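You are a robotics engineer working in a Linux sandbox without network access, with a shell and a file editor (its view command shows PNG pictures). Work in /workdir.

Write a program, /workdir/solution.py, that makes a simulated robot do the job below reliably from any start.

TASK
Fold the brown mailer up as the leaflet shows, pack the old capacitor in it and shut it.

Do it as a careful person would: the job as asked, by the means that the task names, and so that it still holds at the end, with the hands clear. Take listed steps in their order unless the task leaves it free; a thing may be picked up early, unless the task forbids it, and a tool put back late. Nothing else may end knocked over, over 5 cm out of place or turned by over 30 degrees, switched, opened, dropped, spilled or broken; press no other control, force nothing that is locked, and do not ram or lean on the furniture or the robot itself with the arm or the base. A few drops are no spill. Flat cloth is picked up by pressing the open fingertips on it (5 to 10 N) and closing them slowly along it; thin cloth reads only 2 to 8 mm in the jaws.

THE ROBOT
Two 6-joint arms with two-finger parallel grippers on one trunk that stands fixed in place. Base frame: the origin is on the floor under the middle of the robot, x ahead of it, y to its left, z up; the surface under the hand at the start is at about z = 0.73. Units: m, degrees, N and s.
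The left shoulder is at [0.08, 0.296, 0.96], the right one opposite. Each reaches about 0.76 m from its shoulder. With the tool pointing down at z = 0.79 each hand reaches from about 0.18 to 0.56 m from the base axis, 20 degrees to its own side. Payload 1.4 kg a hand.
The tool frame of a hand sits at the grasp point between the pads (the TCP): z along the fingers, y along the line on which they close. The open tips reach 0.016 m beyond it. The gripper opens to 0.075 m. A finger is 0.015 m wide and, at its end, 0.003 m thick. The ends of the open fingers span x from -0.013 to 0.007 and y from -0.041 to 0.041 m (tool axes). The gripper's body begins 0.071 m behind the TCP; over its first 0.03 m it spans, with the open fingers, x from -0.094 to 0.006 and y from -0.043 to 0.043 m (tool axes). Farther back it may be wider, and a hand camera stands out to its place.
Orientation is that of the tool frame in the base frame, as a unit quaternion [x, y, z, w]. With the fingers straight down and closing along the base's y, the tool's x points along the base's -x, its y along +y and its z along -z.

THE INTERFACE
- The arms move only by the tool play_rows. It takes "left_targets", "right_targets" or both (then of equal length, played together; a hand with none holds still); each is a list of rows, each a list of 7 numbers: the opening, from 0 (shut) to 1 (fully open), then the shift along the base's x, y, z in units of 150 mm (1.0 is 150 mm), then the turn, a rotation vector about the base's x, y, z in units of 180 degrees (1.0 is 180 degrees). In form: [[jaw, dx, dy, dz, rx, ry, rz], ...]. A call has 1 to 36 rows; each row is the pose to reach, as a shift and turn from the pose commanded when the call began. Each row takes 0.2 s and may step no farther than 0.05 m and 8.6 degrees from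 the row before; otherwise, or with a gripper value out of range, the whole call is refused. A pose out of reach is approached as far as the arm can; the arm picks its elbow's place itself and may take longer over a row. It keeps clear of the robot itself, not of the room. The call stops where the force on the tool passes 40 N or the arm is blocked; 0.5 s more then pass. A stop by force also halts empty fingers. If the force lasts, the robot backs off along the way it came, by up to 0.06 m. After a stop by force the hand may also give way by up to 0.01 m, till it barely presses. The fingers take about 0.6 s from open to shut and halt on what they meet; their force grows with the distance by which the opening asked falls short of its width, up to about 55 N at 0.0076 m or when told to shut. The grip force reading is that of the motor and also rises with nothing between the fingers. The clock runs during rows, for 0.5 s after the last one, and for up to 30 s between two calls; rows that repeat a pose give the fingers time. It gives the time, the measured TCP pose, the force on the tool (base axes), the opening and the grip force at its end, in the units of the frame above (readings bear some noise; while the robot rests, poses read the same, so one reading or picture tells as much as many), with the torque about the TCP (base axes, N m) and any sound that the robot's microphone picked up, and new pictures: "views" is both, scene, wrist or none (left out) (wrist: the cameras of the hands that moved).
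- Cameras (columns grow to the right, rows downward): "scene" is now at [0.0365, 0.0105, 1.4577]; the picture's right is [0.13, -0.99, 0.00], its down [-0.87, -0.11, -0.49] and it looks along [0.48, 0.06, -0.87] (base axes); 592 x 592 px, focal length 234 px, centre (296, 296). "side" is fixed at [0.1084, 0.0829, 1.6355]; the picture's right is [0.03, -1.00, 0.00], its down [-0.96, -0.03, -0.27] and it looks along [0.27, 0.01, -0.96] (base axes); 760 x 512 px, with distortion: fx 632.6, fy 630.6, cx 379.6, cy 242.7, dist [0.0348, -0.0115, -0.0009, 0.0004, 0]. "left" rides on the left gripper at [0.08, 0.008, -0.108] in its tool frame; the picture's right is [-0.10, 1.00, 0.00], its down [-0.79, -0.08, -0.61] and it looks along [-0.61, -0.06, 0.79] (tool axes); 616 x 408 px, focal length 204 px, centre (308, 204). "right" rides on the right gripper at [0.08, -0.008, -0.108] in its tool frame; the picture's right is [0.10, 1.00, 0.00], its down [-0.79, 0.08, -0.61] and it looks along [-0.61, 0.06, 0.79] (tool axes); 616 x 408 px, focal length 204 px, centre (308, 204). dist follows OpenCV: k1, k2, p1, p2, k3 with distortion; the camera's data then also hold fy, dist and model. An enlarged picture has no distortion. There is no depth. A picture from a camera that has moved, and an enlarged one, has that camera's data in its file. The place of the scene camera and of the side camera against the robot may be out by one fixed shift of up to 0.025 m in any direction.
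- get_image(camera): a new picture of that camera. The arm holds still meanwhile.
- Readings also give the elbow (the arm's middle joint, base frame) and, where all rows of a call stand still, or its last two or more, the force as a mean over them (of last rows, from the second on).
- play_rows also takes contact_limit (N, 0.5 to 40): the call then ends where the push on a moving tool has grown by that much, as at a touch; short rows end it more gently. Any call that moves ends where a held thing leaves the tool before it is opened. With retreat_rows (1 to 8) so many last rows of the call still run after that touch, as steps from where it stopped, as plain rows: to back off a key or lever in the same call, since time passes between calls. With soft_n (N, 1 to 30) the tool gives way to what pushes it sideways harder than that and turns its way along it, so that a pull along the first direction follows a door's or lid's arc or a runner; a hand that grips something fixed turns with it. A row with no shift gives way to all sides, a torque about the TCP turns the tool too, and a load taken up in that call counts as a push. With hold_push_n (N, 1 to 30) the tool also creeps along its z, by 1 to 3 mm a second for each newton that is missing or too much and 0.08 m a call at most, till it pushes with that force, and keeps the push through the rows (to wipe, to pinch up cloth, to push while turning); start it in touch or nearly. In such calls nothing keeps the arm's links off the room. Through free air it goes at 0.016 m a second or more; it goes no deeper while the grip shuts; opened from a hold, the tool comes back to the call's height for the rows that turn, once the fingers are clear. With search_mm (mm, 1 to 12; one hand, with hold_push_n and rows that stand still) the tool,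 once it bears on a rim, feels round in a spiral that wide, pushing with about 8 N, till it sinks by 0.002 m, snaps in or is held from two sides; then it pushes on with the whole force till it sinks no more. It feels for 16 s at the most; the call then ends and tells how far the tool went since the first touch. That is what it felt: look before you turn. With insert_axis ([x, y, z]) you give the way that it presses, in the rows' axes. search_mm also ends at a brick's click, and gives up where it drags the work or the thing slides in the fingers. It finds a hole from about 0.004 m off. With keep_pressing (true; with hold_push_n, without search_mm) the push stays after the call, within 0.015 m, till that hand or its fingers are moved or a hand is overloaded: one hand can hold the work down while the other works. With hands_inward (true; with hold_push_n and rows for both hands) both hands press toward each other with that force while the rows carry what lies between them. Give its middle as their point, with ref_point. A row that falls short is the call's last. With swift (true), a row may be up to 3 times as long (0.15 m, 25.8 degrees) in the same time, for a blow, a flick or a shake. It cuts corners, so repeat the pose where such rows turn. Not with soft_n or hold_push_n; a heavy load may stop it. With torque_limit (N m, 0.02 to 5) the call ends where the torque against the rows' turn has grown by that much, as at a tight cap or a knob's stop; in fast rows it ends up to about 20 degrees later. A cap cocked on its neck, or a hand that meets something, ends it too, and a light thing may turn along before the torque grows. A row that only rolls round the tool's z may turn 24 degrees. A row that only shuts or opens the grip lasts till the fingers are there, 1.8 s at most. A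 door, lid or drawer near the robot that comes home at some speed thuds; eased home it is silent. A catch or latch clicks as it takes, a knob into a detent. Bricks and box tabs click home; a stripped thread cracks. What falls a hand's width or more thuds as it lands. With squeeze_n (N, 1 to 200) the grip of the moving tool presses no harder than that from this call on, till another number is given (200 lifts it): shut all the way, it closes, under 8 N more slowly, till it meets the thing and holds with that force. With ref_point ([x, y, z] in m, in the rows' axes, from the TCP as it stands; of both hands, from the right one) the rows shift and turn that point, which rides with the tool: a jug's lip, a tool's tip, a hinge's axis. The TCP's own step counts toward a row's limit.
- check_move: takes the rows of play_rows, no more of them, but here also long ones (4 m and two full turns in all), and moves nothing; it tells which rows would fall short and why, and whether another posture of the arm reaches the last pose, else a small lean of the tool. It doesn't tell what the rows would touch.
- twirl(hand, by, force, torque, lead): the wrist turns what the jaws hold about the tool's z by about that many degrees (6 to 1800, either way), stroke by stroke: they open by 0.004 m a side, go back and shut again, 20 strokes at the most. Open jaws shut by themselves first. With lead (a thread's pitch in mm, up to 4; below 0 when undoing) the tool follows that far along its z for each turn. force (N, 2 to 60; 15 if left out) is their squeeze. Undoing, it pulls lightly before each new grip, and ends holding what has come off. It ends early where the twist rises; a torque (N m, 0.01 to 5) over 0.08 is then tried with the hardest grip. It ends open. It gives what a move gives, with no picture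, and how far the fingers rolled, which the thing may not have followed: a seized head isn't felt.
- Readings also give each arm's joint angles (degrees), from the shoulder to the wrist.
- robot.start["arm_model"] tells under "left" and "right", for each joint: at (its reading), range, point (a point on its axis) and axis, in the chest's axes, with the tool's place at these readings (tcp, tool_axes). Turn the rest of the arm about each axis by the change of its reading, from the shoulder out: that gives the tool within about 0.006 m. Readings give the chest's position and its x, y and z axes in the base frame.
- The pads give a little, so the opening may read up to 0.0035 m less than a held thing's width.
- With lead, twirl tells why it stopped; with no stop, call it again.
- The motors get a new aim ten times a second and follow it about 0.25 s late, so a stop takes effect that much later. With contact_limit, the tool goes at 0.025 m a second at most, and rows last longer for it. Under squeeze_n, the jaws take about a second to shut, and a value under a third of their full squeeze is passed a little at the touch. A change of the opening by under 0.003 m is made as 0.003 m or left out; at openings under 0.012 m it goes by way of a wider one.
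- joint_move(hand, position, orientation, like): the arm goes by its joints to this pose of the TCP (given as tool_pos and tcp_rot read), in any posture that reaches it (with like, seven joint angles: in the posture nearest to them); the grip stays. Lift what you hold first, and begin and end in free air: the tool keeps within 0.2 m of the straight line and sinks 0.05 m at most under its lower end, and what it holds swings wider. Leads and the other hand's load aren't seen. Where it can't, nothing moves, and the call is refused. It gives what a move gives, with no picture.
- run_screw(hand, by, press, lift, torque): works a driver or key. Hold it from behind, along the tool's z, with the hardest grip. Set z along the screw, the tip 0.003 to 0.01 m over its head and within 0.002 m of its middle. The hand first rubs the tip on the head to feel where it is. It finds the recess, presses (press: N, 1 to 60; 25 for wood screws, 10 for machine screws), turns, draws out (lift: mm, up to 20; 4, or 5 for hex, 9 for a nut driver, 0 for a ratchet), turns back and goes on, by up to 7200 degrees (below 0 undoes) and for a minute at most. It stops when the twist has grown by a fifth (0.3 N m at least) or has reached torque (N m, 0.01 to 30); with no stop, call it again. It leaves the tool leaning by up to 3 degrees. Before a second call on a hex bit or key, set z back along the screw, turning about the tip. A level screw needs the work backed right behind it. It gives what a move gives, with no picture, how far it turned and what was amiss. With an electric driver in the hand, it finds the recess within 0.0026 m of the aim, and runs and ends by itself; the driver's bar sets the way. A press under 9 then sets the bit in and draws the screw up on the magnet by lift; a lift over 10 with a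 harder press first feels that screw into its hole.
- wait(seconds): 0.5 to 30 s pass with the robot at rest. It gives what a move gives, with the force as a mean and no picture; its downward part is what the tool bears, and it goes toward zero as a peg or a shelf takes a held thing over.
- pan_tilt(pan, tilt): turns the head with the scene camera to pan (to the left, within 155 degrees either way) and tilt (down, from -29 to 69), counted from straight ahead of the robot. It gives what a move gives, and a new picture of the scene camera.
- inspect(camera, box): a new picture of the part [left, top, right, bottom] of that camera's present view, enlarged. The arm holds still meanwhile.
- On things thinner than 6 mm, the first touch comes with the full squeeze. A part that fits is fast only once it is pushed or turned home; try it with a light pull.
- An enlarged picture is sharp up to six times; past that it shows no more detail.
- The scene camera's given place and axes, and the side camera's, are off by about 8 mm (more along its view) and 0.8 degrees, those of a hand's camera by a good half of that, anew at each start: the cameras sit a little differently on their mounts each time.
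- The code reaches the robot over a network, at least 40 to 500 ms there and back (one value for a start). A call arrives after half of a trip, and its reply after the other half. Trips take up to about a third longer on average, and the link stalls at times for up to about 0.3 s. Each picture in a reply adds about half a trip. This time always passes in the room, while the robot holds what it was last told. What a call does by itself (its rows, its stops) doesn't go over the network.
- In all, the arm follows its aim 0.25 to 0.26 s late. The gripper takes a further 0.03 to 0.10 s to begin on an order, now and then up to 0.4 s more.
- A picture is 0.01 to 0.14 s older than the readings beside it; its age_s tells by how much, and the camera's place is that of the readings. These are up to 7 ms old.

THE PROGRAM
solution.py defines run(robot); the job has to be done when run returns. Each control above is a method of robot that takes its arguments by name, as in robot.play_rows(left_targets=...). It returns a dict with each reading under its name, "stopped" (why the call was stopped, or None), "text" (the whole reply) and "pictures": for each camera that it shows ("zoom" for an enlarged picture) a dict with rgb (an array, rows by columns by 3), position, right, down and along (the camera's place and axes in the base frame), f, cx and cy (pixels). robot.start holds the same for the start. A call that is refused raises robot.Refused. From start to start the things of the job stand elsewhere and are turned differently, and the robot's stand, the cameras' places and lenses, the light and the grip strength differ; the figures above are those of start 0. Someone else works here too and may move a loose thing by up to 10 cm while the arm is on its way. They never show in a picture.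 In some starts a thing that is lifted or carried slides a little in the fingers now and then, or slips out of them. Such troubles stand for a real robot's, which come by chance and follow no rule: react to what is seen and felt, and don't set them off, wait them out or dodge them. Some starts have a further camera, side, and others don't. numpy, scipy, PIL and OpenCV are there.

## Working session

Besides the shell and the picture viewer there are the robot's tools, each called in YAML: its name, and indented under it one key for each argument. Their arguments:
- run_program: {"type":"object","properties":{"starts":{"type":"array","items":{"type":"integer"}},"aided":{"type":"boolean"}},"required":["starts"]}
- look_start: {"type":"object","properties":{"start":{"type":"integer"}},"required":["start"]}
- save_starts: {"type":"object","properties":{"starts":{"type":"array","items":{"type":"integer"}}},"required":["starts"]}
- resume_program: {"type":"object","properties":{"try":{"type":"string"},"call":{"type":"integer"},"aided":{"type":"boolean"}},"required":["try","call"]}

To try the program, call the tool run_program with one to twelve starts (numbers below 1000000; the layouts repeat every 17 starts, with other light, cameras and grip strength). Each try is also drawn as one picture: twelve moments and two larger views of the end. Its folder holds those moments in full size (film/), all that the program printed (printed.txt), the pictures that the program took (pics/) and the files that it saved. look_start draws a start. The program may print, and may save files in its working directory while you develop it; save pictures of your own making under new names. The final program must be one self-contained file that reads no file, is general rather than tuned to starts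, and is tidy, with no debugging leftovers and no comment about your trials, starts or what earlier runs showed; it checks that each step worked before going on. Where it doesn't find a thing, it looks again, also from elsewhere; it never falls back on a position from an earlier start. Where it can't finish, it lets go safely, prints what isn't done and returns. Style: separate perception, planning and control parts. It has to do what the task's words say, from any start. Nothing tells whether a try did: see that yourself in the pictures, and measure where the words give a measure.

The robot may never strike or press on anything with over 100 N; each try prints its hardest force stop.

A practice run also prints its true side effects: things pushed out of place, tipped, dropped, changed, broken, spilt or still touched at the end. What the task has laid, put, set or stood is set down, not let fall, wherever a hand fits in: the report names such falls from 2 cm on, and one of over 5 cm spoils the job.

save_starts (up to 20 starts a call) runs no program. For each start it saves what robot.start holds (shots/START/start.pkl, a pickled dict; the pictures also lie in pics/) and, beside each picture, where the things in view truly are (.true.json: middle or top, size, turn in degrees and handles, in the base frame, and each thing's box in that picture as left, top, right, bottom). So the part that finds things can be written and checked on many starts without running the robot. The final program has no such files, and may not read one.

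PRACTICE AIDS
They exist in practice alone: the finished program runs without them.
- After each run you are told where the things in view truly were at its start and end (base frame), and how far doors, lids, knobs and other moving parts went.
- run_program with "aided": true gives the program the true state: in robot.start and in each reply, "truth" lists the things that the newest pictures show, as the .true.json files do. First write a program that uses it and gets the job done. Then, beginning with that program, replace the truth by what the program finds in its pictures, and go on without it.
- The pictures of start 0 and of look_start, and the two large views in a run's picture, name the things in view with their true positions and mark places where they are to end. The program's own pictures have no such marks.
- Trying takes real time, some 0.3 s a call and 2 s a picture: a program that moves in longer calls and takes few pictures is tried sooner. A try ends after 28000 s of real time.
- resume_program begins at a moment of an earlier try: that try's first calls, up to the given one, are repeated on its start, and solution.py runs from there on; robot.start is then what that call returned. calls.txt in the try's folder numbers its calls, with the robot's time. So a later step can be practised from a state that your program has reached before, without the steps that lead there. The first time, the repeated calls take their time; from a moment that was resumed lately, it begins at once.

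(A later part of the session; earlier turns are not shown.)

View /workdir/tmp/a.png

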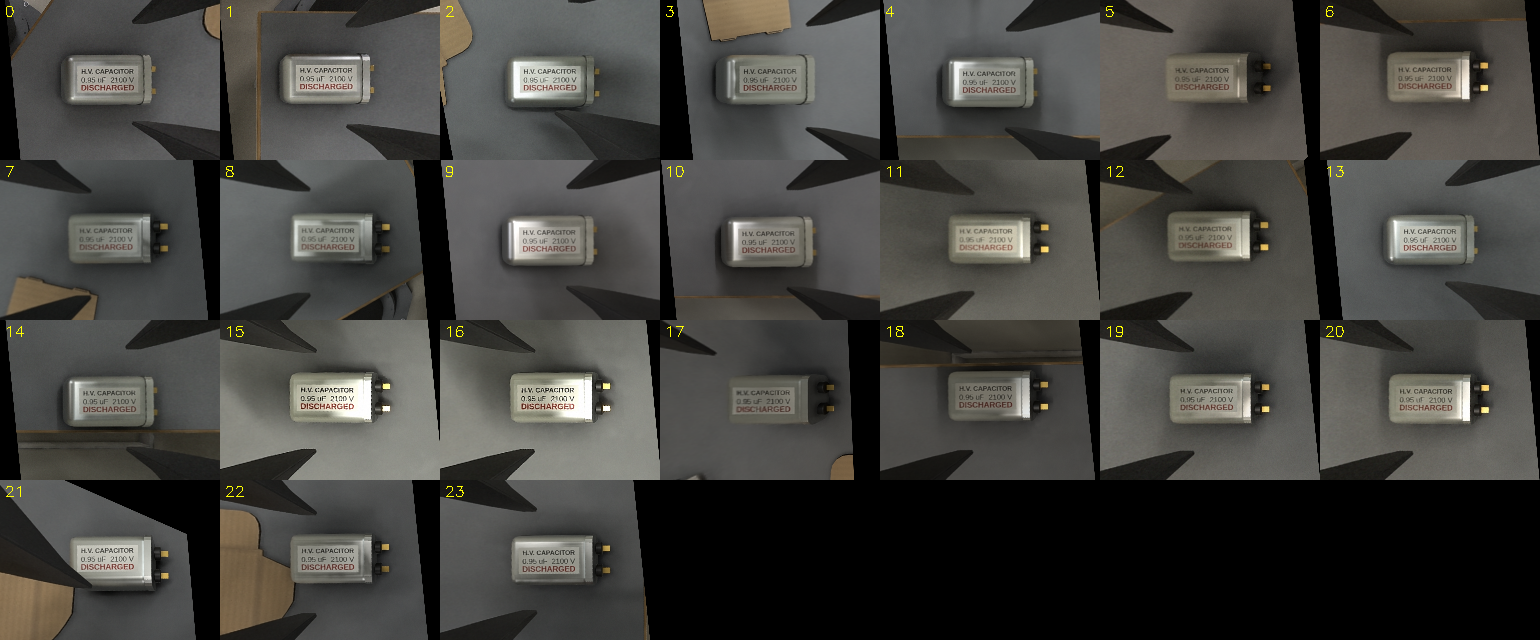

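```bash
cd /workdir && cat dev/push.py dev/ops.py
```

```text
def aim(cam, lx, ly):
    """hand pointing down, its camera toward azimuth cam, its top leaning by (lx, ly) degrees"""
    return expm(np.radians([-ly, lx, 0])) @ Rz(cam + 180) @ DOWN
def finger_points():
    """edges of the two shut fingers, from the middle of the tip"""
    u = np.arange(0, 60, 1.5); thick = 3 + np.maximum(0.13 * u, 3.5 + 0.43 * (u - 27))
    return np.vstack([np.c_[x + 0 * u, side * thick, -u] for x in (6, -7 - 0.8 * u) for side in (1, -1)])
FINGERS = finger_points()
OUTLINES = {n: np.array(v[3], 'f4') for n, v in PANELS.items()}
def inside(name, P):
    A = OUTLINES[name]; D = np.roll(A, -1, 0) - A; px, py = P[:, :1], P[:, 1:2]
    crossing = (A[:, 1] > py) != (A[:, 1] + D[:, 1] > py)
    return (crossing & (px < A[:, 0] + (py - A[:, 1]) * D[:, 0] / np.where(D[:, 1] == 0, 1, D[:, 1]))).sum(1) % 2 == 1
def touch(angles, name, spot, R, force=0., gap=0., face=1):
    """key at which the shut fingers touch the outside (face -1: the inside) of a panel, their tip over a spot of the flat blank"""
    Q, t = placements(angles)[name]; P = FINGERS @ (Q.T @ R).T + vec(*spot, 0)
    depth = (face * P[inside(name, P), 2]).max(initial=0) + 1.5 + gap
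    return Key(t + Q @ vec(*spot, -face * depth), R, 0., face * force * Q[:, 2], TIP, ZERO)
def blend(knots, t, s=1):
    """aim() between knots (t, cam, lx, ly); s = -1 mirrors it"""
    K = np.array(knots, float); cam, lx, ly = [np.interp(t, K[:, 0], K[:, i]) for i in (1, 2, 3)]
    return aim(90 + s * (cam - 90), s * lx, ly)
def lifted(key, by, along=None):
    """the key without force, drawn back along the fingers or another way"""
    return Key(key.p + by * (-key.R[:, 2] if along is None else along), key.R, key.w, ZERO, key.at, ZERO)
def press_key(spot, R, force):
    """shut fingers pressing on a level spot"""
    return Key(vec(*spot) - UP * (FINGERS @ R.T)[:, 2].min(), R, 0., -force * UP, TIP, ZERO)
class Push:
    """one hand (hold) presses the box on the table, the other goes through the stages; a stage is a list of (key, box angles)"""
    SQUEEZE = {'pinch': 30, 'squeeze': 50, 'clamp': 25, 'bend': 30}
    def __init__(s, hand, hold, angles): s.hand = hand; s.other = HANDS[hand == 'left']; s.hold = hold; s.angles = angles; s.stages = {}
    def run(s, B):
        for stage in sorted(s.stages, key=lambda name: name != 'in'): s.play(B, stage)
    def keys(s, stage=None): return [key for name in ([stage] if stage else s.stages) for key, _ in s.stages[name]]
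    def play(s, B, stage):
        squeeze = {'squeeze_n': s.SQUEEZE[stage]} if stage in s.SQUEEZE else {}
        for keys in [[key] for key in s.keys(stage)] if stage in ('press', 'crease') else [s.keys(stage)]:
            heard = B.go(s.hand, *keys, step=12, **squeeze); show(B, '   ' + stage, s.hand)
            if 'click' in heard and stage == 'press' and s.hold: return True
        if stage == 'pinch': shut_jaws(B, s.hand)
        if stage in ('in', 'push', 'shift'): B.settle(s.hand)
    def add(s, stage, key, state): s.stages.setdefault(stage, []).append((key, {**s.angles, **state}))
    def touch(s, stage, state, panel, spot, R, force=0., gap=0., back=0., up=0., face=1):
        key = touch({**s.angles, **state}, panel, spot, R, force, gap, face); key.p = key.p - back * R[:, 2] + up * UP
        key.p[2] = max(key.p[2], 4 - (FINGERS @ R.T)[:, 2].min()); s.add(stage, key, state); return key
def steps(a, b, size): return np.linspace(a, b, int(abs(b - a) / size) + 2)[1:]
def holder(pose, z, force, s=1):
    x, y, *tilt = pose; return press_key((s * x, y, z), blend([(0, *tilt)], 0, s), force)
HAND = {1: 'right', -1: 'left'}
TILTS = {
 'back': dict(x=-8, knots=[(0, 332, 41, 37), (46, 293, 33, 42), (90, 300, 25, 35), (155, 305, 25, 30)], hold=(-135, -20, 311, -16, -48)),
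 'back ear': dict(knots=[(0, 230, 32, -24), (90, 269, 29, -43), (150, 255, 24, -50)], hold=(-34, -7, 175, -32, -6)),
 'front ear': dict(knots=[(0, 346, 26, -16), (90, 232, 27, -31), (150, 193, 28, 7)], hold=(-48, 17, 276, -10, -36)),
 'wing': dict(knots=[(0, 0, 50, 0), (90, 0, 50, 0), (150, 0, 50, 0)], hold=(0, 0, 195, -30, -30)),
 'fold tuck': dict(x=35, goal=106, knots=[(0, 76, 20, 0)], hold=(-85, -20, 0, -62, -20)),
 'shut': dict(x=0, flip=-1, knots=[(0, 0, 28, 0)])}
def raise_back(A, T, goal=164):
    """a fingertip under the tuck swings the lid up, slides down it onto the back wall and bends that over"""
    P = Push('right', holder(T['hold'], 3, 15), A); a = A['back']; rest = sprung(goal)
    def at(stage, t, lid, panel, y, force=0., slide=0., **kw):
        state = {'back': t, 'lid': lid, 'tuck': A['tuck'] + 3.3 * force * (panel == 'tuck')}; k = P.touch(stage, state, panel, (T['x'], y), blend(T['knots'], t), force, **kw)
        k.F = k.F - slide * force * placements({**A, **state})[panel][0][:, 1]; return k
    out = lifted(at('lift', a, A['lid'], 'tuck', 242), 24, Y)
    P.add('in', lifted(out, 60, UP), {}); P.add('in', lifted(out, 8, UP), {}); P.add('in', out, {})
    for t in steps(min(a, 76), 88, 12): at('lift', t, min(14, A['lid'] + t - a), 'tuck', 242, 2.3 * min(1, .5 + (t - a) / 30))
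    for t, lid, force in ((74, 10, 1.5), (60, 6, .8), (46, 2, 0)): at('lift', t, lid, 'tuck', 242, force)
    for panel, y, gap in (('tuck', 242, 16), ('tuck', 214, 16), ('lid', 200, 12), ('lid', 195, 0)): at('shift', 46, 2, panel, y, gap=gap)
    for t, lid, y, force, slide in ((60, 6, 195, 1, 0), (74, 10, 195, 2, 0), (88, 9, 165, 3.4, .55), (100, 8, 135, 4, .55), (112, 5, 114, 5.3, .55)): at('push', t, lid, 'lid', y, force, slide)
    for t, y, force, slide in ((124, 99, 7, .55), (140, 97, 9, .2)): at('push', t, 3, 'back', y, force, slide)
    for t, force in ((152, 12), (160, 16), (goal, 20), (goal, 22)): at('crease', t, min(3, 152 - t), 'back', 97, force)
    for t in steps(goal, rest + 8, 20): at('out', t, 3, 'back', 97, 7 * (t - rest) / (goal - rest))
    at('out', rest, 4, 'back', 96, gap=18); at('out', rest, 4, 'back', 96, gap=25, back=70)
    return P
def fold_ear(A, name, T, goal=152):
    """a fingertip swings an ear round its upright crease"""
    kind, s = name; a = A[name]; rest = sprung(goal) + 3; P = Push(HAND[s], holder(T['hold'], 3, 14, s), A)
    def at(stage, t, load=0., **kw): P.touch(stage, {name: t}, name, (s * 129, 72 if kind == 'back ear' else -72), blend(T['knots'], t, s), 2 * load, **kw)
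    at('in', a, gap=12, back=65); at('in', a, gap=12); at('in', a)
    for t in steps(a, goal, 15): at('push', t, min(1, .4 + (t - a) / 40))
    for t in steps(goal, rest, 20): at('out', t, .8 * (t - rest) / (goal - rest))
    at('out', rest, gap=12); at('out', rest, gap=12, back=65)
    return P
def fold_wing(A, s, T):
    """one finger passes behind the lid, the other swings the wing round; then the jaws crease it against the lid"""
    P = Push(HAND[s], holder(T['hold'], 35, 19, s), A); K = np.array(T['knots'], float); a = A['wing', s]
    def at(stage, wing, x, depth, w, force=(0, 0), finger=1, back=0.):
        state = {('wing', s): wing, 'lid': A['lid'] + 3 * force[1]}; Q, t = placements({**A, **state})['lid']
        yaw, lean, twist = [np.interp(wing, K[:, 0], K[:, i]) for i in (1, 2, 3)]; yaw /= 2; R = Rx(twist) @ Rz(s * yaw) @ aim(90 + 90 * s, s * lean, 0)
        key = Key(t + Q @ vec(s * x, 152, depth) - back * R[:, 2], R, w, Q @ vec(-s * force[0], 0, force[1]), (6, -finger * np.sign(R[1, 1]), 16), ZERO); P.add(stage, key, state)
    def arc(stage, t, force=0., gap=0., **kw):
        r = 30 - 4 * t / 90; at(stage, t, 81.7 + r * cosd(t) + (1.5 + gap) * sind(t), r * sind(t) - (1.5 + gap) * cosd(t) - 3, 40, (force * sind(t), force * cosd(t)), **kw)
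    arc('in', a, gap=12, back=50); arc('in', a, gap=12); arc('in', a, gap=2)
    for t in steps(a, 90, 15): arc('push', t, (5.5 if a < 10 else 6.7) * min(1, .4 + (t - a) / 40))
    for wing, x, w in ((110, 72, 38), (128, 60, 35), (140, 48, 32), (142, 42, 30)): at('push', wing, x, -4, w, (5, 0), -1)
    for w in (22, 14, 14, 14): at('clamp', 160, 42, -2, w, (0, 0), -1)
    for wing, w in ((155, 22), (145, 29), (135, 35), (122, 41), (105, 46), (90, 50), (88, 58), (88, 70)): at('out', wing, 42, -3 - (w > 55) * 6, w, (0, 0), -1)
    at('out', 88, 80, -10, 70, (0, 0), -1); at('out', 88, 100, -10, 70, (0, 0), -1, 30)
    return P
def nudge(A, wall, s=1):
    """a fingertip sets a wall upright: the front wall itself, the back wall by a wing of the lid"""
    P = Push(HAND[s], side_hold(s), A); a = min(A[wall], 85)
    panel, spot, force, R = (('wing', s), (s * 108, 166), 1.5, aim(90 + s * 177, s * 44, -4)) if wall == 'back' else ('front', (s * 62, -94), 3, aim(90 + s * 250, s * 32, -18))
    def at(stage, t, force=0., **kw): P.touch(stage, {wall: t}, panel, spot, R, force, **kw)
    at('in', a - 8, gap=10, back=65); at('in', a - 8, gap=10); at('push', a); at('push', (a + 96) / 2, force * .7); at('push', 96, force); at('push', 96, force)
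    at('out', 90); at('out', 88, gap=15); at('out', 88, gap=15, back=65)
    return P
def side_hold(s): return holder((-30, -9, 266, -21, -28), 3, 16, s)
def far_hold(A, s):
    if A['outer', -s] < 75: return holder((-116, -12, 270, -20, -27), 3, 16, s)
    return ridge_hold(s, -85, -20, 0, -62, -25)
def ridge_hold(s, x, y, roll, lean, tilt):
    R = across(s, lean, roll, tilt); return Key(vec(x * s, y, 59) + 12 * R[:, 2], R, 0., -18 * UP, TIP, ZERO)
def side_names(s): return [(n, s) for n in ('outer', 'top', 'inner')]
def across(s, lean, roll=0., tilt=-28): return Ry(s * lean) @ aim(270 + s * roll, 0, tilt)
def raise_side(A, s):
    """the jaws take the curled inner wall and stand the outer wall up by it"""
    P = Push(HAND[s], side_hold(s), A); outer, top, inner = side_names(s); a = A[outer]; curl = A[top] + A[inner]; first = max(55, a + curl + 15)
    def at(stage, o, slope, force=0., w=0.):
        state = {outer: o, inner: slope - o - A[top]}; Q, t = placements({**A, **state})[inner]
        key = Key(t + Q @ vec(s * 176, -8, 0), across(s, 90 - slope, 0, -32), w, force * vec(-s * sind(o), 0, cosd(o)), TIP, ZERO); P.add(stage, key, state); return key
    Q, t = placements(A)[inner]; edge = t + Q @ vec(s * 204, -8, 0); R = across(s, 90 - first, 0, -32)
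    low = vec(edge[0] + s * 10, -8, max(6, edge[2] - 22)); ready = Key(low + OPEN / 2 * vec(-s * sind(first), 0, cosd(first)), R, OPEN, ZERO, TIP, ZERO)
    for up in (70, 10, 0): P.add('in', lifted(ready, up, UP), {})
    for _ in range(3): at('pinch', a, first)
    for o in steps(a, 93, 15): at('push', o, first + (100 - first) * (o - a) / (93 - a), 2.6)
    at('out', 70, (150 + curl) / 2, 1); at('out', 50, 50 + curl); P.add('out', lifted(at('out', 50, 50 + curl, w=30), 55), {outer: 48})
    return P
class RollSide(Push):
    """the inner finger rolls the side over the ears and holds it there, while the outer finger swings onto the ridge and presses the tabs home"""
    W = 50.; R = 30; CREASE = vec(91, 0, 58); Y = -11; TILT = -30
    def __init__(s, A, side):
        super().__init__(HAND[side], side_hold(side), A); s.s = side; outer, top, inner = s.names = side_names(side); s.far = far_hold(A, side)
        s.at = (6, -side * np.sign(across(side, 0)[0, 1]), 16)
        if A[top] + A[inner] < 85: s.push_inner_wall(A)
        else: s.push_outer_wall(A)
        for slope in (205, 222, 240): s.add('wipe', s.wipe(slope, 6), {outer: 90, top: 15, inner: slope - 105})
        for x, z, lean, w in ((76, 34, 3, 22), (81, 33, 0, 15), (81, 33, 0, 15), (81, 33, 0, 15)): s.add('squeeze', s.pinch(x, z, lean, w, 3), {outer: 90, top: 50, inner: 125})
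        s.finish(85, 34)
    def push_inner_wall(s, A):
        outer, top, inner = s.names; a = A[outer]; curl = A[inner]; firm = curl + .7 * min(curl * .67 + 11, 35)
        def at(stage, o, t, i, lean, force=0., **kw):
            k = s.touch(stage, {outer: o, top: t, inner: i}, inner, (s.s * (151 + s.R), s.Y + 5), across(s.s, lean), force, **kw)
            k.w = s.W; k.at = (0,) + s.at[1:]
        for gap, back in ((10, 50), (10, 0), (2, 0)): at('in', a, A[top], curl, 26, gap=gap, back=back)
        for o in steps(a, 90, 15): u = (o - a) / (90 - a); at('push', o, A[top] + 7 * u, curl + (firm - curl) * u, 26, u * 3.3)
        for i in steps(firm, max(90, firm + 5), 12): at('roll', 90, A[top] + 10, i, 22, 4.2)
    def push_outer_wall(s, A):
        """a side that has sprung back rolled up is stood up by the outer finger"""
        outer = s.names[0]; a = min(A[outer], 80)
        def at(stage, o, lean, w, force=0., gap=0., back=0.):
            Q, t = placements({**A, outer: o})[outer]; R = across(s.s, lean)
            s.add(stage, Key(t + Q @ vec(s.s * 135, s.Y + 5, -1.5 - gap) - back * R[:, 2], R, w, force * Q[:, 2], (0, -s.at[1], 16), ZERO), {outer: o})
        for gap, back in ((12, 55), (12, 0), (2, 0)): at('in', a, 33, 62, gap=gap, back=back)
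        for o in steps(a, 91, 12): at('push', o, 33, 62, 7 * (o - a) / (91 - a))
        for lean, w in ((20, 45), (10, 37), (2, 35)): at('roll', 91, lean, w, 7)
    def pinch(s, x, z, lean=0., w=12., force=0.): return Key(vec(s.s * x, s.Y, z), across(s.s, lean, 0, s.TILT), w, -force * UP, s.at, ZERO, w)
    def against(s, x, z, w, lean, roll=0., rise=0.): return Key(vec(s.s * x, s.Y, z), across(s.s, lean, roll, s.TILT), w, vec(7 * s.s, 0, rise), s.at, ZERO)
    def wipe(s, slope, force):
        along = vec(cosd(slope), 0, sind(slope)); normal = cross(along, Y); u = np.clip((slope - 190) / 50, 0, 1); m = vec(s.s, 1, 1)
        p = s.CREASE + s.R * along - 1.5 * normal + s.Y * Y
        return Key(p * m, across(s.s, 20 - 15 * u, 0, -28 + u * (s.TILT + 28)), s.W, (force * normal + 1.5 * (1 - u) * along) * m, s.at, ZERO)
    def grip(s, B, z):
        """squeeze the doubled wall; gives the inner fingertip's place"""
        B.go(s.hand, *[s.pinch(83, z)] * 3, squeeze_n=50); shut_jaws(B, s.hand, 13); show(B, '   grip', s.hand); p = B.tip(s.hand, s.at); return abs(p[0]), p[2]
    def reseat(s, B, z):
        """slide the inner fingertip to half the wall's height, if it is far from there; gives its height"""
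        for force in (3, 5):
            if 22.5 < z < 36: break
            B.go(s.hand, *[s.against(85, z, w, -4) for w in (12, 22, 22)], *[s.against(85, 27, 22, -4, rise=np.copysign(force, 27 - z))] * 2); show(B, '   reseat', s.hand); z = s.grip(B, 28)[1]
        return z
    def check(s, B): need(abs(B.tip(s.hand, s.at)[0]) < 108, 'the finger slipped off the side wall')
    def run(s, B):
        for stage in ('in', 'push', 'roll', 'wipe', 'squeeze'): s.play(B, stage)
        shut_jaws(B, s.hand, 13); z = B.tip(s.hand, s.at)[2]
        z = s.reseat(B, z)
        B.go(s.hand, s.pinch(83, z, force=1)); let_go(B, s.other); hold_on(B, s.other, s.far)
        for _ in range(3):
            x, z = s.grip(B, np.clip(z, 29, 33)); z = s.reseat(B, z); s.finish(np.clip(x, 81, 89), z); s.play(B, 'open'); s.play(B, 'turn'); s.check(B)
            if s.play(B, 'press'): return s.play(B, 'out')
            B.go(s.hand, *s.keys('turn')[::-1], s.against(85, z, 30, -4), step=12); show(B, '   back', s.hand); s.check(B)
        loose = [s.wipe(slope, force) for slope, force in ((240, 4), (222, 2), (205, 0))]; B.go(s.hand, *loose, lifted(loose[-1], 90, vec(.5 * s.s, -.2, .85)), step=10)
        raise Failed('the tabs did not click')
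    def finish(s, x, z):
        """the last stages, for the inner fingertip resting on the wall at x, z"""
        for stage in ('open', 'turn', 'press', 'out'): s.stages.pop(stage, None)
        shut = dict(zip(s.names, (90, 90, 90))); tip = (6, -s.at[1], 16); w = np.clip((64 - z) / sind(-s.TILT), 44, 70)
        for opening, lean in ((12, 0), (20, -3), (35, -8), (50, -12)): s.add('open', s.against(x, z, opening, lean), {})
        turn = np.degrees(np.arccos((6.5 + .1 * (63 - z)) / w))
        for u in (0, .33, .67, 1): last = s.against(x, z, w, -12 + 6 * u, turn * u); s.add('turn', last, shut)
        spot = last.point(tip); lever = last.p - spot
        for z, side, force in ((59, 7, 2), (57, 5, 10), (55, 3, 20), (54, 2.5, 23), (54, 2, 26), (54, 3, 29), (54, 1.5, 30), (54, 4, 31), (54, 1, 31), (54, 3, 31), (54, .5, 31)):
            F = side * s.s * X; s.add('press', Key(vec(*spot[:2], z), last.R, w, F - force * UP, tip, cross(lever, F)), shut)
        for x, z in ((0, 54), (-8, 64), (-8, 125)): s.add('out', Key(vec(spot[0] + s.s * x, spot[1] - .5 * (z - 54), z), last.R, w, ZERO, tip, ZERO), shut)
def fold_tuck(A, T):
    """the jaws take the tuck from its free edge and bend it forward, tilting the lid back"""
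    P = Push('right', ridge_hold(1, *T['hold']), A); _, slope, skew, _ = T['knots'][0]; a = A['tuck']; goal = T['goal']; rest = sprung(goal); lean = slope - goal
    def at(stage, lid, tuck, w=0., load=0., back=0.):
        state = {'lid': lid, 'tuck': tuck}; Q, t = placements({**A, **state})['tuck']; R = Q @ Rx(-90) @ aim(0, skew, 0); Q0 = placements({**A, **state})['lid'][0]
        P.add(stage, Key(t + Q @ vec(T['x'], 223, 0) - back * R[:, 2], R, w, -6.3 * load * Q0[:, 2], TIP, 340 * load * X), state)
    at('in', A['lid'], a, 60, back=60); at('in', A['lid'], a, 60)
    for _ in range(3): at('pinch', A['lid'], a)
    for u in np.linspace(0, 1, 8)[1:]: at('push', A['lid'] + (lean - A['lid']) * u, a + (goal - a) * u, load=min(1, 3 * u))
    at('push', lean, goal, load=1)
    for u in (.7, .35, 0): at('out', lean * (.4 + .6 * u), rest + (goal - rest) * u, load=u)
    for back in (0, 0, 55): at('out', lean * .4, rest, 45, back=back)
    return P
def shut_lid(A, T):
    """the open jaws straddle the lid's front corner: one finger brings the lid down and steers the tuck in, the other presses the lid home"""
    P = Push('right', None, A); _, _, beta, _ = T['knots'][0]; start, rest = A['lid'], A['tuck']; r, a = 28, 55
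    R = grip(90, 0, beta, T['flip']); edge = 6 if R[2, 0] < 0 else -7; side = np.sign(R[1, 1])
    def spots(lid, tuck):
        place = placements({**A, 'lid': lid, 'tuck': tuck}); (Q1, t1), (Q2, t2) = place['lid'], place['tuck']
        return t1 + Q1 @ vec(T['x'], 105 + a, -1.5), t2 + Q2 @ vec(T['x'], 209.8 + r, -1.5), Q1, Q2
    def span(lid, tuck): d = np.subtract(*spots(lid, tuck)[:2]); return -np.degrees(np.arctan2(d[2], d[1])), norm(d)
    def on_tuck(stage, lid, tuck, shut=0., press=0., hover=None, gap=0.):
        p1, p2, Q1, Q2 = spots(lid, tuck); lean, w = hover or span(lid, tuck); push = min(340, 7.3 * (tuck - rest)) / r
        along = np.clip((shut - press * a - push * (r + 105 * cosd(tuck))) / (105 * sind(tuck)), -.4 * push, .4 * push); F1 = press * (Q1 @ vec(0, .3, 1))
        P.add(stage, Key(p2 - gap * Q2[:, 2], grip(90, lean, beta, T['flip']), w, F1 + Q2 @ vec(0, along, push), (edge, -side, 16), cross(p1 - p2, F1), push / 6 * (press > 0)), {'lid': lid, 'tuck': tuck})
    def on_lid(stage, lid, lean, w, press=0., gap=0.):
        p1, _, Q1, _ = spots(lid, 90); P.add(stage, Key(p1 - gap * Q1[:, 2], grip(90, lean, beta, T['flip']), w, press * Q1[:, 2], (edge, side, 16), ZERO), {'lid': lid, 'tuck': 177 - lid})
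    lean, w = span(54, rest + 21); hover = lambda lid: (lean - 10 - (52 - lid) / 2, w)
    for gap in (35, 12, 0): on_tuck('in', start, rest, hover=hover(start), gap=gap)
    for lid in steps(start, 52, 12): u = min(1, (lid - start) / 20); on_tuck('push', lid, rest + 21 * u, 340 * u, hover=hover(lid))
    for tuck, press in zip(np.linspace(rest + 21, 114, 5), (3, 6, 9, 11, 11)): on_tuck('bend', 54, tuck, 340, press)
    for lid in (58, 62, 66, 70): on_tuck('enter', lid, 114, 340, 11)
    lean, w = span(70, 114)
    for more, back, press in ((6, 0, 9), (14, 4, 8), (28, 8, 8)): on_lid('free', 71, lean + back, min(OPEN, w + more), press)
    for lid, press in ((76, 12), (82, 14), (87, 16), (90, 20), (91, 24)): on_lid('press', lid, lean + 8, OPEN, press)
    for press, gap in ((10, 0), (0, 0), (0, 15), (0, 70)): on_lid('out', 90, lean + 8, OPEN, press, gap)
    return P
def fitted(B, make, T, enough=5, tip=30):
    """the push with its hand tilts adapted to where the box stands"""
    P = make(T); meant = []; n = len(T['knots']); things = clutter(B) if not B.packed else ()
    clouds = [c[c[:, 2] > 4] for stage in P.stages.values() for c in (box_cloud(a) for _, a in stage)]; swept = np.vstack([c[i % 3::3] for i, c in enumerate(clouds[::2])])
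    def margin(x):
        P = make({**T, 'knots': np.array(T['knots']) + np.c_[np.zeros(n), x[:n]], 'hold': np.array(T['hold']) + np.r_[0, 0, x[n]]}); keys = P.keys()
        _, m, C = loaded(B.A[P.hand].reach, keys, B.f); _, mh, H = loaded(B.A[P.other].reach, [P.hold, lifted(P.hold, 60)], B.f); table, body = room_gap(B.room, np.vstack([C, H]))
        box = [hand_gap((c - k.tcp()) @ k.R, k.w, tip).min(initial=99) for k, c in zip(keys, clouds)] + [hand_gap((swept - P.hold.tcp()) @ P.hold.R, 0, 16).min()]
        box = 1.5 * np.array(box); meant.append(np.maximum(0, enough + 2 - box))
        S = np.r_[m, mh, table - 8, (body - 30) / 2, box + meant[0], (arms_gap(C, H[:1]) - 35) / 2]
        return -(np.maximum(0, enough + 2 - S) ** 2).sum() - .002 * ((x / (2, 1, 1)) ** 2).sum(), S.min(), P
    x = np.zeros((n + 1, 3)); best = first = margin(x)
    for size in (8, 8, 4, 4):
        for i in np.ndindex(*x.shape):
            for sign in (1, -1):
                if best[1] >= enough: break
                y = x.copy(); y[i] += sign * size * (2 if i[1] == 0 else 1); trial = margin(y)
                if trial[0] > best[0]: x, best = y, trial; break
    debug(f'  fitted {first[1]:.0f}->{best[1]:.0f}', x.astype(int).tolist() if x.any() else '')
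    return best[2]
def hold_on(B, h, key):
    light = Key(key.p - 2 * UP, key.R, key.w, ZERO, key.at); way = UP if key.p[2] > 40 else None
    travel(B, h, lifted(key, 90 if way is None else 40, way)); B.go(h, lifted(key, 8, way), lifted(key, 3, way), light, key, step=15); show(B, '   hold', h)
def let_go(B, h):
    key = B.A[h].key; reach(B, h, lifted(key, 0), lifted(key, 90) if key.p[2] < TABLE + 40 else lifted(key, 40, UP))
def shut_jaws(B, h, most=8):
    for _ in range(5):
        if B.A[h].opening < most: return
        B.call('wait', seconds=.5)
def perform(B, P):
    debug_check(B, P); last = P.stages['out'][-1][1]; B.busy = P.hand
    B.loose = {name for stage in P.stages.values() for _, angles in stage for name in angles if abs(angles[name] - P.angles[name]) > 1}
    if P.hold: hold_on(B, P.other, P.hold)
    else: make_way(B, P.hand, [B.f.key(key) for key in P.keys()])
    travel(B, P.hand, P.keys('in')[0])
    P.run(B); B.angles = dict(last); home(B, P.hand)
    if P.hold: let_go(B, P.other)
```

```bash
cd /workdir && cat dev/crease.py dev/slide.py
```

```text
def jaw_for(theta, lean, d, L):
    """opening at which the outer finger holds the flap at theta"""
    a = theta - lean
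    if a <= 90: return L * cosd(a) + 1.5 * sind(a) + d * cosd(lean) - 3 * sind(lean)
    return (d * sind(theta) - 1) / sind(a)
def sprung(theta): return max(0., .6 * (theta - 11))
class Flap:
    def __init__(s, creases, spots, head, L, press, squeeze): s.creases = creases; s.spots = [vec(*p, 0) for p in spots]; s.head = head; s.n = Rz(head) @ X; s.L = L; s.P = press; s.C = squeeze
    def angle(s, angles): return sum(angles[c] for c in s.creases)
FRONT = Flap(['front'], [(-45, -54), (45, -54)], 90, 51.2, 26, 19)
TUCK = Flap(['tuck'], [(-25, 209.8), (25, 209.8)], -90, 45.2, 25, 19)
INNER = {s: Flap([('top', s), ('inner', s)], [(s * 148, 0)], 90 + 90 * s, 53, 20, 12) for s in (1, -1)}
STEEP = 37
class Straddle:
    """the open jaws over a flap: the inner finger pins the blank, the outer one stands beyond the flap's edge"""
    TOP = 40; askew = 0.
    def __init__(s, flap, h, e, beta, flip, th0, most=54):
        s.flap = flap; s.h = h; s.e = e; s.beta = beta; s.flip = flip; s.th0 = th0
        R = s.R(0); s.at = (0 if beta == 0 else 6 if R[2, 0] < 0 else -7, np.sign(R[:, 1] @ flap.n), 16)
        s.d = min(OPEN - flap.L * cosd(th0) - 4.5, most); s.p = e + s.d * flap.n + 3 * UP
        s.P = flap.P if th0 < STEEP else min(flap.P, 22); s.side = .4 if th0 < STEEP else .2
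    def R(s, lean): return grip(s.flap.head, lean + s.askew, s.beta, s.flip)
    def carried(s, lean): return lean + np.degrees(np.arcsin(min(1, sind(s.th0) + s.d * sind(lean) / s.flap.L)))
    def key(s, lean, theta=None, bite=0, w=None, up=0, F=1):
        return Key(s.p + up * UP, s.R(lean), w or min(OPEN, jaw_for(theta, lean, s.d, s.flap.L)), F * s.P * (s.flap.n * s.side * (F >= 1) - UP), s.at, bite=bite)
    def pinch(s, w=0., up=0., F=4): return Key(s.e + (3 + up) * UP, s.R(0), w, -F * UP, (s.at[0], 0, 16), ZERO)
    def outline(s, hard=False): return [s.key(0, w=OPEN, up=80, F=0), s.key(-3, w=OPEN), s.key(s.TOP / 2, s.carried(s.TOP / 2)), s.key(s.TOP, s.carried(s.TOP), F=1.35 if hard else 1)]
    def landing(s): return [s.key(0, w=OPEN, up=80, F=0), s.key(0, w=OPEN, F=.5)]
    def feet(s): return np.array([s.p, s.p - (OPEN + 3) * s.flap.n])
    def lean(s, B): return -np.degrees(np.arcsin(B.axes(s.h)[2, 1] * s.at[1]))
    def land(s, B, lean, F):
        travel(B, s.h, s.key(lean, w=OPEN, up=80, F=0))
        B.go(s.h, *[s.key(lean, w=OPEN, up=u, F=0) for u in (s.flap.L * sind(s.th0) + 20, 6, 2, -2)], s.key(lean, w=OPEN, F=.1), s.key(lean, w=OPEN, F=F), step=10)
    def stroke(s, B, goal=0):
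        first = s.th0 < 15; f = s.flap; h = s.h
        s.land(B, -5 if first else 0, .99)
        if first: say(s, B, 'land'); s.askew = np.clip(s.lean(B) + 2.3, -2.5, 3)
        if s.th0 < STEEP:
            def held(l):
                k = s.key(l, s.carried(max(l, 0)), 14)
                if first: k.bite = k.w - f.L + 3
                return k
            C = f.C if first else f.C * .7; l0 = -3 if first else 0
            B.go(h, *[held(l0)] * 4, squeeze_n=C); say(s, B, 'shut')
            B.go(h, *[held(l) for l in (l0 / 3, 2, 6, 10)]); say(s, B, 10)
            B.go(h, *[held(l) for l in (14, 18, 22, 26)], squeeze_n=f.C * .65); say(s, B, 26)
            t = s.carried(s.TOP); B.go(h, *[held(l) for l in np.linspace(30, s.TOP, 4)], squeeze_n=max(6, f.C * .37)); say(s, B, f'top {t:.0f}')
            back = [held(l) for l in np.linspace(s.TOP, s.TOP * .45, 6)]
        else:
            t = s.th0 + 50
            B.go(h, *[s.key(l, s.th0 + 50 * l / s.TOP) for l in np.linspace(0, s.TOP, 10)], squeeze_n=35); say(s, B, f'top {t:.0f} w {B.A[h].key.w:.1f}')
            t = max(t, min(goal, 145)); B.go(h, s.key(s.TOP, t), s.key(s.TOP, t), step=2); say(s, B, f'to {t} w {B.A[h].key.w:.1f}')
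            if goal > 150:
                for u in (155, 165, 172): B.go(h, *[s.key(s.TOP, u, F=1.35)] * 2, step=2); say(s, B, f'to {u} w {B.A[h].key.w:.1f}')
                t = 161
            back = [s.key(s.TOP, 135), s.key(s.TOP * .6, w=OPEN)] if t > 140 else [s.key(s.TOP * .6, w=OPEN)]
        B.go(h, *back, s.key(s.TOP * .3, w=OPEN), s.key(0, w=OPEN, F=0), step=3, turn=4); B.go(h, s.key(0, w=OPEN, up=80, F=0))
        return sprung(t)
    def grab(s, B):
        s.land(B, 0, .5); B.go(s.h, s.pinch(F=10), s.pinch(), step=3, squeeze_n=25); shut_jaws(B, s.h); say(s, B, 'grab')
def straddles(flap, th0, most=54):
    return [Straddle(flap, h, e, beta, flip, th0, most) for h in HANDS for e in flap.spots for beta in range(-40, 41, 10) for flip in (1, -1)]
def standing(angles, flap):
    """points of the raised panels other than the flap"""
    up = [n for n, (R, t) in placements(angles).items() if R[2, 2] < .99 and n not in flap.creases and PANELS[n][0] not in flap.creases]
    return box_cloud(angles, up) if up else None
def footing(B, k, frame):
    """margin of the fingertips from the table's edges; low for a hand pose like one that has failed there"""
    alike = [abs(k.beta - other.beta) for other, where in B.mishaps if (other.flap, other.h, other.flip) == (k.flap, k.h, k.flip) and other.e is k.e and is_near(frame, where, 30, 12)]
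    blame = sum(max(0, 2 - d / 15) for d in alike); return min(B.room.on_table(frame.out(k.feet())).min() - 5, 2 - 2 * blame if blame else 99)
def is_near(a, b, mm, degrees): return norm(a.t - b.t) < mm and abs(wrap(a.yaw - b.yaw)) < degrees
def best_stroke(B, flap, frame, hard=False, things=None):
    cloud = standing(B.angles, flap)
    return max(((min(rate(B, k.h, k.outline(hard), frame, cloud, things=things), footing(B, k, frame), 12) - abs(k.beta) / 15, k) for k in straddles(flap, flap.angle(B.angles))), key=lambda o: o[0])
def curl(B, flap, goal=0):
    score, k = best_stroke(B, flap, B.f, goal > 150, clutter(B)); debug('stroke', flap.creases[0], f'{k.th0:.0f}->{goal}', k.h, k.e[:2], k.beta, k.flip, f'score {score:.0f}')
    need(score > -4, 'no hand reaches a flap'); make_way(B, k.h, [B.f.key(key) for key in k.outline()]); B.loose = set(flap.creases); B.busy = k.h
    B.mishaps.append((k, B.f)); rest = k.stroke(B, goal); B.mishaps.pop()
    B.angles[flap.creases[-1]] = rest - sum(B.angles[c] for c in flap.creases[:-1])
HANDLES = (FRONT, INNER[1], INNER[-1])
def ways_between(a, b):
    """(cost, frames) for some ways to slide the mailer from frame a to b"""
    short = wrap(b.yaw - a.yaw); out = []
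    for turn, back, aside, early in product((short, short - np.copysign(360, short)), (0, 45, 90, 135), (0, -70, 70), (0, 1, -1)):
        if abs(turn) > 240: continue
        u = np.linspace(0, 1, 4 * int(max(abs(turn) / 28, norm(b.t - a.t) / 90) + 1) + 1); bulge = np.sin(np.pi * u)
        frames = [Frame(a.t + (b.t - a.t) * v + vec(-back, aside, 0) * w, a.yaw + turn * (v + early * w / np.pi)) for v, w in zip(u, bulge)]
        out.append((abs(turn) / 60 + back / 60 + abs(aside) / 60 + abs(early) / 2, frames))
    return sorted(out, key=lambda o: o[0])
def outline(angles):
    P = box_cloud(angles); return P[np.unique((P[:, :2] // 14).astype(int), axis=0, return_index=True)[1]]
def leeway(B, frames, P, things):
    """least gap between the mailer's points P and all that stands about, along frames that may begin in a tight place"""
    Q = np.array([f.out(P) for f in frames]); gap = np.minimum(B.room.gap(Q), Q[..., 0] - 60).min(1)
    if len(things): gap = np.minimum(gap, np.linalg.norm(Q[:, ::2, None, :2] - things[::2, :2], axis=-1).min((1, 2)))
    gap = np.minimum(gap, B.room.on_table(np.array([f.t for f in frames])) - 20)
    return (gap + np.maximum(0, 22 - gap[0]) * .7 ** np.arange(len(gap))).min()
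def grips(B, flap): return straddles(flap, max(STEEP, flap.angle(B.angles)), 37)
def grip_margins(B, K, frames):
    """margin of each grip in each frame"""
    out = np.zeros((len(K), len(frames)))
    for h in HANDS:
        mine = [i for i, k in enumerate(K) if k.h == h]; keys = [K[i].pinch() for i in mine]; p, R = [np.concatenate(v) for v in zip(*[poses(keys, f) for f in frames])]
        _, m, C = B.A[h].reach.solve(p, R); table, body = room_gap(B.room, C)
        out[mine] = np.min([m - 4, table, (body - 36) / 2, B.room.on_table(p) + 25], 0).reshape(len(frames), -1).T
    return out
def plan_slide(B, start, goal, things):
    """(score, handle, frames of the first leg, all frames) of the best way to bring the mailer to the goal in one or two legs"""
    P = outline(B.angles); ways = [(cost + 2 * max(0, 22 - leeway(B, frames, P, things)), frames) for cost, frames in ways_between(start, goal)]; best = (-99, None, None, None)
    K = {flap: grips(B, flap) for flap in HANDLES}; clouds = {flap: standing(B.angles, flap) for flap in HANDLES}; known = {}
    def taking(flap, frame):
        """what each grip on the flap is worth where it is taken, the flap being curled first if need be"""
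        tag = flap, tuple(frame.t.round()), round(frame.yaw)
        if tag not in known:
            worth = np.array([min(rate(B, k.h, k.landing(), frame, clouds[flap], things=things), footing(B, k, frame)) for k in K[flap]]); cost = 0
            if flap.angle(B.angles) < STEEP: worth = np.minimum(worth, best_stroke(B, flap, frame, things=things)[0]); cost = 1 if flap is FRONT or flap.angle(B.angles) > 28 else 3
            known[tag] = worth, cost
        return known[tag]
    def leg(M, frames, i, j):
        out = []
        for flap in HANDLES:
            held = M[flap][:, i:j + 1].min(1)
            if held.max() > -3: worth, cost = taking(flap, frames[i]); out.append((min(np.minimum(held, worth).max(), 8) - cost, flap))
        return max(out, key=lambda o: o[0], default=(-50, None))
    for cost, frames in sorted(ways, key=lambda o: o[0])[:8]:
        M = {flap: grip_margins(B, K[flap], frames) for flap in HANDLES}; n = len(frames) - 1
        for split in [n, *sorted(range(2, n - 1, 1 + n // 16), key=lambda i: abs(i - n / 2))]:
            if 8 - cost - 4 * (split < n) <= best[0]: continue
            score, flap = leg(M, frames, 0, split)
            if split < n and score - 4 - cost > best[0]: score = min(score, leg(M, frames, split, n)[0]) - 4
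            elif split < n: continue
            if score - cost > best[0]: best = score - cost, flap, frames[:split + 1], frames
    return best
def slide(B, flap, frames):
    """take the mailer by a curled flap and slide it along the frames"""
    K = grips(B, flap); cloud = standing(B.angles, flap); held = grip_margins(B, K, frames).min(1)
    def worth(i):
        k = K[i]; leaving = [k.pinch(55, up, 0) for up in (0, 40, 80)]
        return min(held[i], rate(B, k.h, k.landing(), B.f, cloud, things=clutter(B)), footing(B, k, B.f), rate(B, k.h, leaving, frames[-1], cloud) + 3, 10) - abs(k.beta) / 15
    i = max(np.flatnonzero(held >= min(held.max(), -3)), key=worth); k = K[i]; h = k.h; debug('slide', flap.creases[0], h, k.e[:2], k.beta, k.flip, f'score {worth(i):.0f} to', frames[-1].t[:2].round(), round(frames[-1].yaw))
    keys = [f.key(k.pinch()) for f in frames]; make_way(B, h, keys); B.loose = set(flap.creases); B.busy = h; B.mishaps.append((k, B.f)); k.grab(B)
    if 1 < B.A[h].opening < 9: B.send({h: B.A[h].commands(fill(B.A[h].key, keys, 20, 5))}); B.f = frames[-1]; B.mishaps.pop()
    B.go(h, k.pinch(0, 1, 0), k.pinch(0, 5, 0), k.pinch(14, 6, 0), k.pinch(30, 7, 0), k.pinch(55, 12, 0), step=5); B.go(h, k.pinch(55, 80, 0))
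def stations(B):
    """where the side flaps are curled, the front and back walls raised, and all the rest done"""
    room = B.room; y = max(0, room.right + 340); P = outline({})
    def settle(x, y, yaws, low, worth=lambda f: 0):
        shifts = sorted(product(range(0, int(low - x) - 1, -15), (0, 25, -25, 50)), key=lambda d: norm(d))
        frames = [max((Frame(vec(x + dx, y + dy, TABLE), yaw) for dx, dy in shifts), key=lambda f: min(28, room.gap(f.out(P)).min())) for yaw in yaws]
        return max(frames, key=lambda f: min(room.gap(f.out(P)).min() - 14, 8) + worth(f))
    curling = settle(400, y, (-90, -105, -120, -135), max(355, room.near + 50), lambda f: min(6, *(best_stroke(B, flap, f)[0] for flap in INNER.values())))
    return curling, settle(max(room.near + 132, 388), y / 3 + 40, [-151], max(370, room.near + 115)), Frame(vec(420, 0, TABLE), -90)
```

```bash
cd /workdir && grep -n "lbe\|^##\|FAILED" runs/077_start32/log.txt | cut -c1-230 | sed -n '38,100p'
```

```text
164:## rolling the sides call 397 @903
166:   hold p 31,-5,10 e 1,4,3 F 0,-1,-14 | lbe=-32 @911
168:   push p -76,-9,77 e -4,-3,-5 F 4,1,-5 w 50 | lfe=89 lbe=-56 low=85 lwt=12 liw=51 @922
169:   roll p -71,-8,53 e -9,-2,-7 F 3,2,-8 w 50 | lbe=-52 low=83 liw=107 @926
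170:   wipe p -70,-14,47 e 5,-3,14 F -2,5,-15 w 50 | lbe=-48 low=81 lwt=10 liw=117 @927
171:   squeeze p -83,-14,43 e -2,-3,10 F 1,3,-9 w 10 | fw=89 lbe=-76 low=91 lwt=18 liw=139 @929
174:   open p -80,-14,42 e 6,-3,0 F -8,0,2 w 50 | lbe=-69 lwt=26 liw=132 @942
177:   press p -79,18,44 e 13,-9,-13 F -7,1,-8 w 44 | lbe=-71 lwt=29 @948
187:   back p -147,-29,31 e -62,-18,-11 F 1,0,0 w 30 | rwt=90 riw=90 lfe=87 lbe=-44 low=41 lwt=15 liw=78 @964
210:FAILED stopped in row 1 (left hand): the force on the tool passed its limit at 57 N (the readings are from after the stop); the commanded pose is now the measured one
211:   = 407,-9 yaw -84.2 can 387,-343,730 180 fw=90 bw=88 tf=33 rfe=90 rbe=89 row=89 rwt=92 riw=87 lfe=87 lbe=-44 low=43 lwt=15 liw=78 call 449
212:## rolling the sides call 449 @996
216:   push p -97,-3,47 e -3,3,3 F 12,4,-10 w 63 | lfe=105 lbe=-77 low=91 @1012
218:   wipe p -60,-17,41 e 15,-6,9 F -5,3,-9 w 51 | lfe=89 lbe=-49 low=81 liw=112 @1019
219:   squeeze p -82,-12,34 e -1,-1,1 F -1,0,-2 w 10 | lbe=-77 low=91 lwt=38 liw=132 @1021
222:   open p -82,-14,30 e 5,-3,-2 F -8,0,2 w 50 | riw=86 lbe=-75 lwt=51 @1034
223:   turn p -83,-14,29 e 4,-3,-4 F -7,0,1 w 63 | lbe=-71 lwt=57 liw=122 @1038
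226:   press p -89,41,57 e 3,-2,2 F -3,1,-21 w 63 | lbe=-66 lwt=88 liw=93 @1041
228:   = 406,-8 yaw -84.1 can 387,-343,730 180 fw=90 bw=87 tf=32 rfe=90 rbe=89 row=90 rwt=95 riw=86 lfe=89 lbe=-44 low=89 lwt=86 liw=93 call 477
229:## packing the capacitor call 477 @1056
233:   = 405,-8 yaw -84.1 can 406,-7,733 -84 fw=90 bw=88 tf=32 rfe=89 rbe=89 row=89 rwt=94 riw=86 lfe=89 lbe=-44 low=89 lwt=86 liw=93 call 499
234:## folding the wings call 499 @1094
238:   push p -56,88,101 e -14,25,2 F 10,-3,-2 w 31 | bw=92 l=8 lbe=-71 llw=34 box 18,0,1 y-6 t0 @1116
241:   = 407,-26 yaw -89.6 can 405,-19,733 -89 fw=89 bw=92 l=6 tf=25 rfe=90 rbe=90 row=90 rwt=94 riw=86 lfe=89 lbe=-44 low=89 lwt=86 liw=93 llw=32 call 517
242:## folding the wings call 517 @1136
249:   = 407,-26 yaw -89.7 can 405,-19,733 -89 fw=89 bw=92 l=6 tf=25 rfe=90 rbe=90 row=90 rwt=94 riw=86 lfe=89 lbe=-70 low=89 lwt=86 liw=93 llw=90 call 535
250:## folding the wings call 535 @1178
257:   = 421,-35 yaw -82.3 can 415,-28,733 -83 fw=89 bw=91 l=3 tf=25 rfe=90 rbe=90 row=90 rwt=94 riw=86 rlw=95 lfe=89 lbe=-70 low=89 lwt=86 liw=93 llw=90 call 556
258:## folding the tuck flap call 556 @1225
265:   = 433,-17 yaw -98.7 can 426,-6,733 -100 fw=89 bw=92 l=53 tf=30 rfe=90 rbe=90 row=90 rwt=93 riw=86 rlw=95 lfe=89 lbe=-70 low=89 lwt=86 liw=93 llw=90 call 574
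266:## shutting the lid call 574 @1265
278:   = 449,-24 yaw -96.7 can 426,-10,733 -97 fw=89 bw=92 l=54 tf=23 rfe=90 rbe=90 row=90 rwt=93 riw=86 rlw=95 lfe=90 lbe=-70 low=89 lwt=86 liw=93 llw=90 call 595
279:## shutting the lid call 595 @1296
291:   = 485,-7 yaw -105.6 can 461,5,733 -106 fw=89 bw=92 l=54 tf=32 rfe=90 rbe=90 row=90 rwt=93 riw=86 rlw=95 lfe=90 lbe=-70 low=89 lwt=86 liw=93 llw=90 call 615
292:## shutting the lid call 615 @1326
305:   = 433,18 yaw -96.8 can 412,27,733 -103 fw=91 bw=92 l=54 tf=24 rfe=90 rbe=90 row=90 rwt=93 riw=86 rlw=95 lfe=90 lbe=-71 low=89 lwt=86 liw=93 llw=90 call 637
306:## shutting the lid call 637 @1364
318:   = 370,34 yaw -76.4 can 356,36,733 -99 fw=91 bw=92 l=54 tf=24 rfe=90 rbe=90 row=90 rwt=93 riw=86 rlw=95 lfe=90 lbe=-71 low=89 lwt=86 liw=93 llw=90 call 659
```

```bash
cd /workdir && sed -n '120,166p' runs/077_start32/log.txt | cut -c1-230
```

```text
  fitted 7->7 
   hold p -49,19,10 e -1,2,3 F -1,-1,-11 |  @696
   in p 116,-86,20 e 0,-1,0 F -1,1,-2 | rfe=-34 @700
   push p 58,-37,19 e -1,-8,0 F -2,-1,-1 | rfe=158 rwt=0 riw=52 @710
   out p 140,-47,70 e 1,1,1 F 1,-1,2 | rfe=87 riw=49 @717
   = 417,-1 yaw -89.7 can 387,-343,730 180 fw=90 bw=78 tf=33 rfe=87 rbe=84 riw=49 lfe=87 lbe=88 liw=26 call 314
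## setting the walls upright call 314 @729
  tight {'in': '0,130,155,23,142'}
   hold p -31,-6,10 e -1,3,3 F 0,0,-16 |  @737
   in p 108,118,96 e 0,-1,-1 F -1,0,-2 |  @744
   push p 109,50,112 e 1,0,-2 F -1,-1,-1 | bw=93 l=6 rlw=7 @748
   out p 154,79,157 e 1,0,-2 F 1,0,2 | bw=91 l=1 rlw=1 @754
   = 417,-1 yaw -89.7 can 387,-343,730 180 fw=90 bw=90 tf=33 rfe=87 rbe=84 riw=49 lfe=87 lbe=88 liw=26 call 331
## raising the sides call 331 @765
   hold p -28,-6,10 e 2,3,3 F 0,0,-16 |  @774
   in p 162,-10,35 e 0,-2,0 F -2,2,-3 w 75 |  @780
   pinch p 163,-10,23 e 1,-2,-1 F -1,1,-2 w 35 |  @784
   push p 88,-11,82 e 2,-3,-1 F -3,-1,2 w 2 | bw=88 rfe=90 rbe=90 row=90 riw=10 @789
   out p 118,-38,115 e 0,0,-1 F 0,-1,4 w 30 | rfe=87 row=48 rwt=2 riw=42 @794
   = 417,-1 yaw -89.7 can 387,-343,730 180 fw=90 bw=88 tf=33 rfe=87 rbe=85 row=48 rwt=2 riw=42 lfe=87 lbe=88 liw=26 call 350
## rolling the sides call 350 @806
  tight {'press': '0,91,130,27,45'}
   hold p -28,-7,10 e 2,2,3 F 0,0,-16 | rbe=85 @814
   in p 138,-6,75 e 0,0,0 F -1,1,-2 w 50 |  @820
   push p 69,-8,67 e 4,-2,-5 F -3,1,-5 w 50 | rfe=89 rbe=89 row=87 rwt=8 riw=78 @822
   roll p 71,-7,50 e 10,-1,-9 F -1,1,-6 w 50 | rwt=12 riw=111 @826
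   wipe p 73,-12,36 e -2,-1,3 F 4,2,-8 w 51 | row=90 rwt=17 riw=134 @828
   squeeze p 84,-13,35 e 3,-2,2 F 0,0,-3 w 10 | rwt=41 riw=129 @829
   hold p -117,-8,8 e -1,4,2 F 1,0,-17 | rwt=55 riw=123 box 2,-1,2 y1 t0 @838
   grip p 88,-14,33 e 5,-3,-2 F 0,-1,4 w 8 |  box 2,-1,2 y1 t0 @839
   open p 83,-13,32 e -4,-2,-1 F 8,0,2 w 50 | rwt=53 box 2,-1,2 y1 t0 @841
   turn p 84,-13,31 e -4,-2,-2 F 7,0,0 w 62 | rwt=58 riw=121 box 2,-1,1 y1 t0 @845
   press p 90,41,62 e -3,-1,3 F 7,0,-2 w 62 |  box 2,-1,1 y1 t0 @846
   press p 90,41,60 e -4,-1,3 F 5,1,-11 w 63 | rwt=70 riw=110 box 2,-1,1 y1 t0 @847
   press p 93,41,59 e -1,-1,4 F 3,1,-21 w 63 | fw=87 rwt=89 riw=92 box 2,-1,1 y1 t0 @849
   out p 81,4,124 e -5,-3,-1 F 0,0,0 w 62 | l=-1 box 2,-1,2 y1 t0 @852
   = 416,-3 yaw -89.1 can 387,-343,730 180 fw=90 bw=88 tf=33 rfe=89 rbe=89 row=89 rwt=88 riw=91 lfe=87 lbe=88 liw=26 call 378
## raising the sides call 378 @862
   hold p 29,-6,10 e -1,3,3 F 1,-1,-14 |  @870
   in p -179,-10,28 e -2,-2,1 F 4,3,-5 w 75 |  @876
   pinch p -168,-7,22 e -2,1,0 F 3,3,-4 w 26 | low=2 lwt=4 liw=32 @881
   push p -96,-8,81 e -10,0,-3 F 4,-2,3 w 2 | lfe=89 lbe=-54 low=85 lwt=1 liw=16 @886
   out p -147,-35,117 e 0,2,1 F 0,0,-1 w 30 | lfe=87 lbe=-60 low=46 liw=24 @892
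   = 416,-3 yaw -88.8 can 387,-343,730 180 fw=90 bw=89 tf=33 rfe=89 rbe=89 row=89 rwt=88 riw=91 lfe=87 lbe=88 low=46 liw=24 call 397
## rolling the sides call 397 @903
  tight {'press': '3,91,132,22,45'}
   hold p 31,-5,10 e 1,4,3 F 0,-1,-14 | lbe=-32 @911
```

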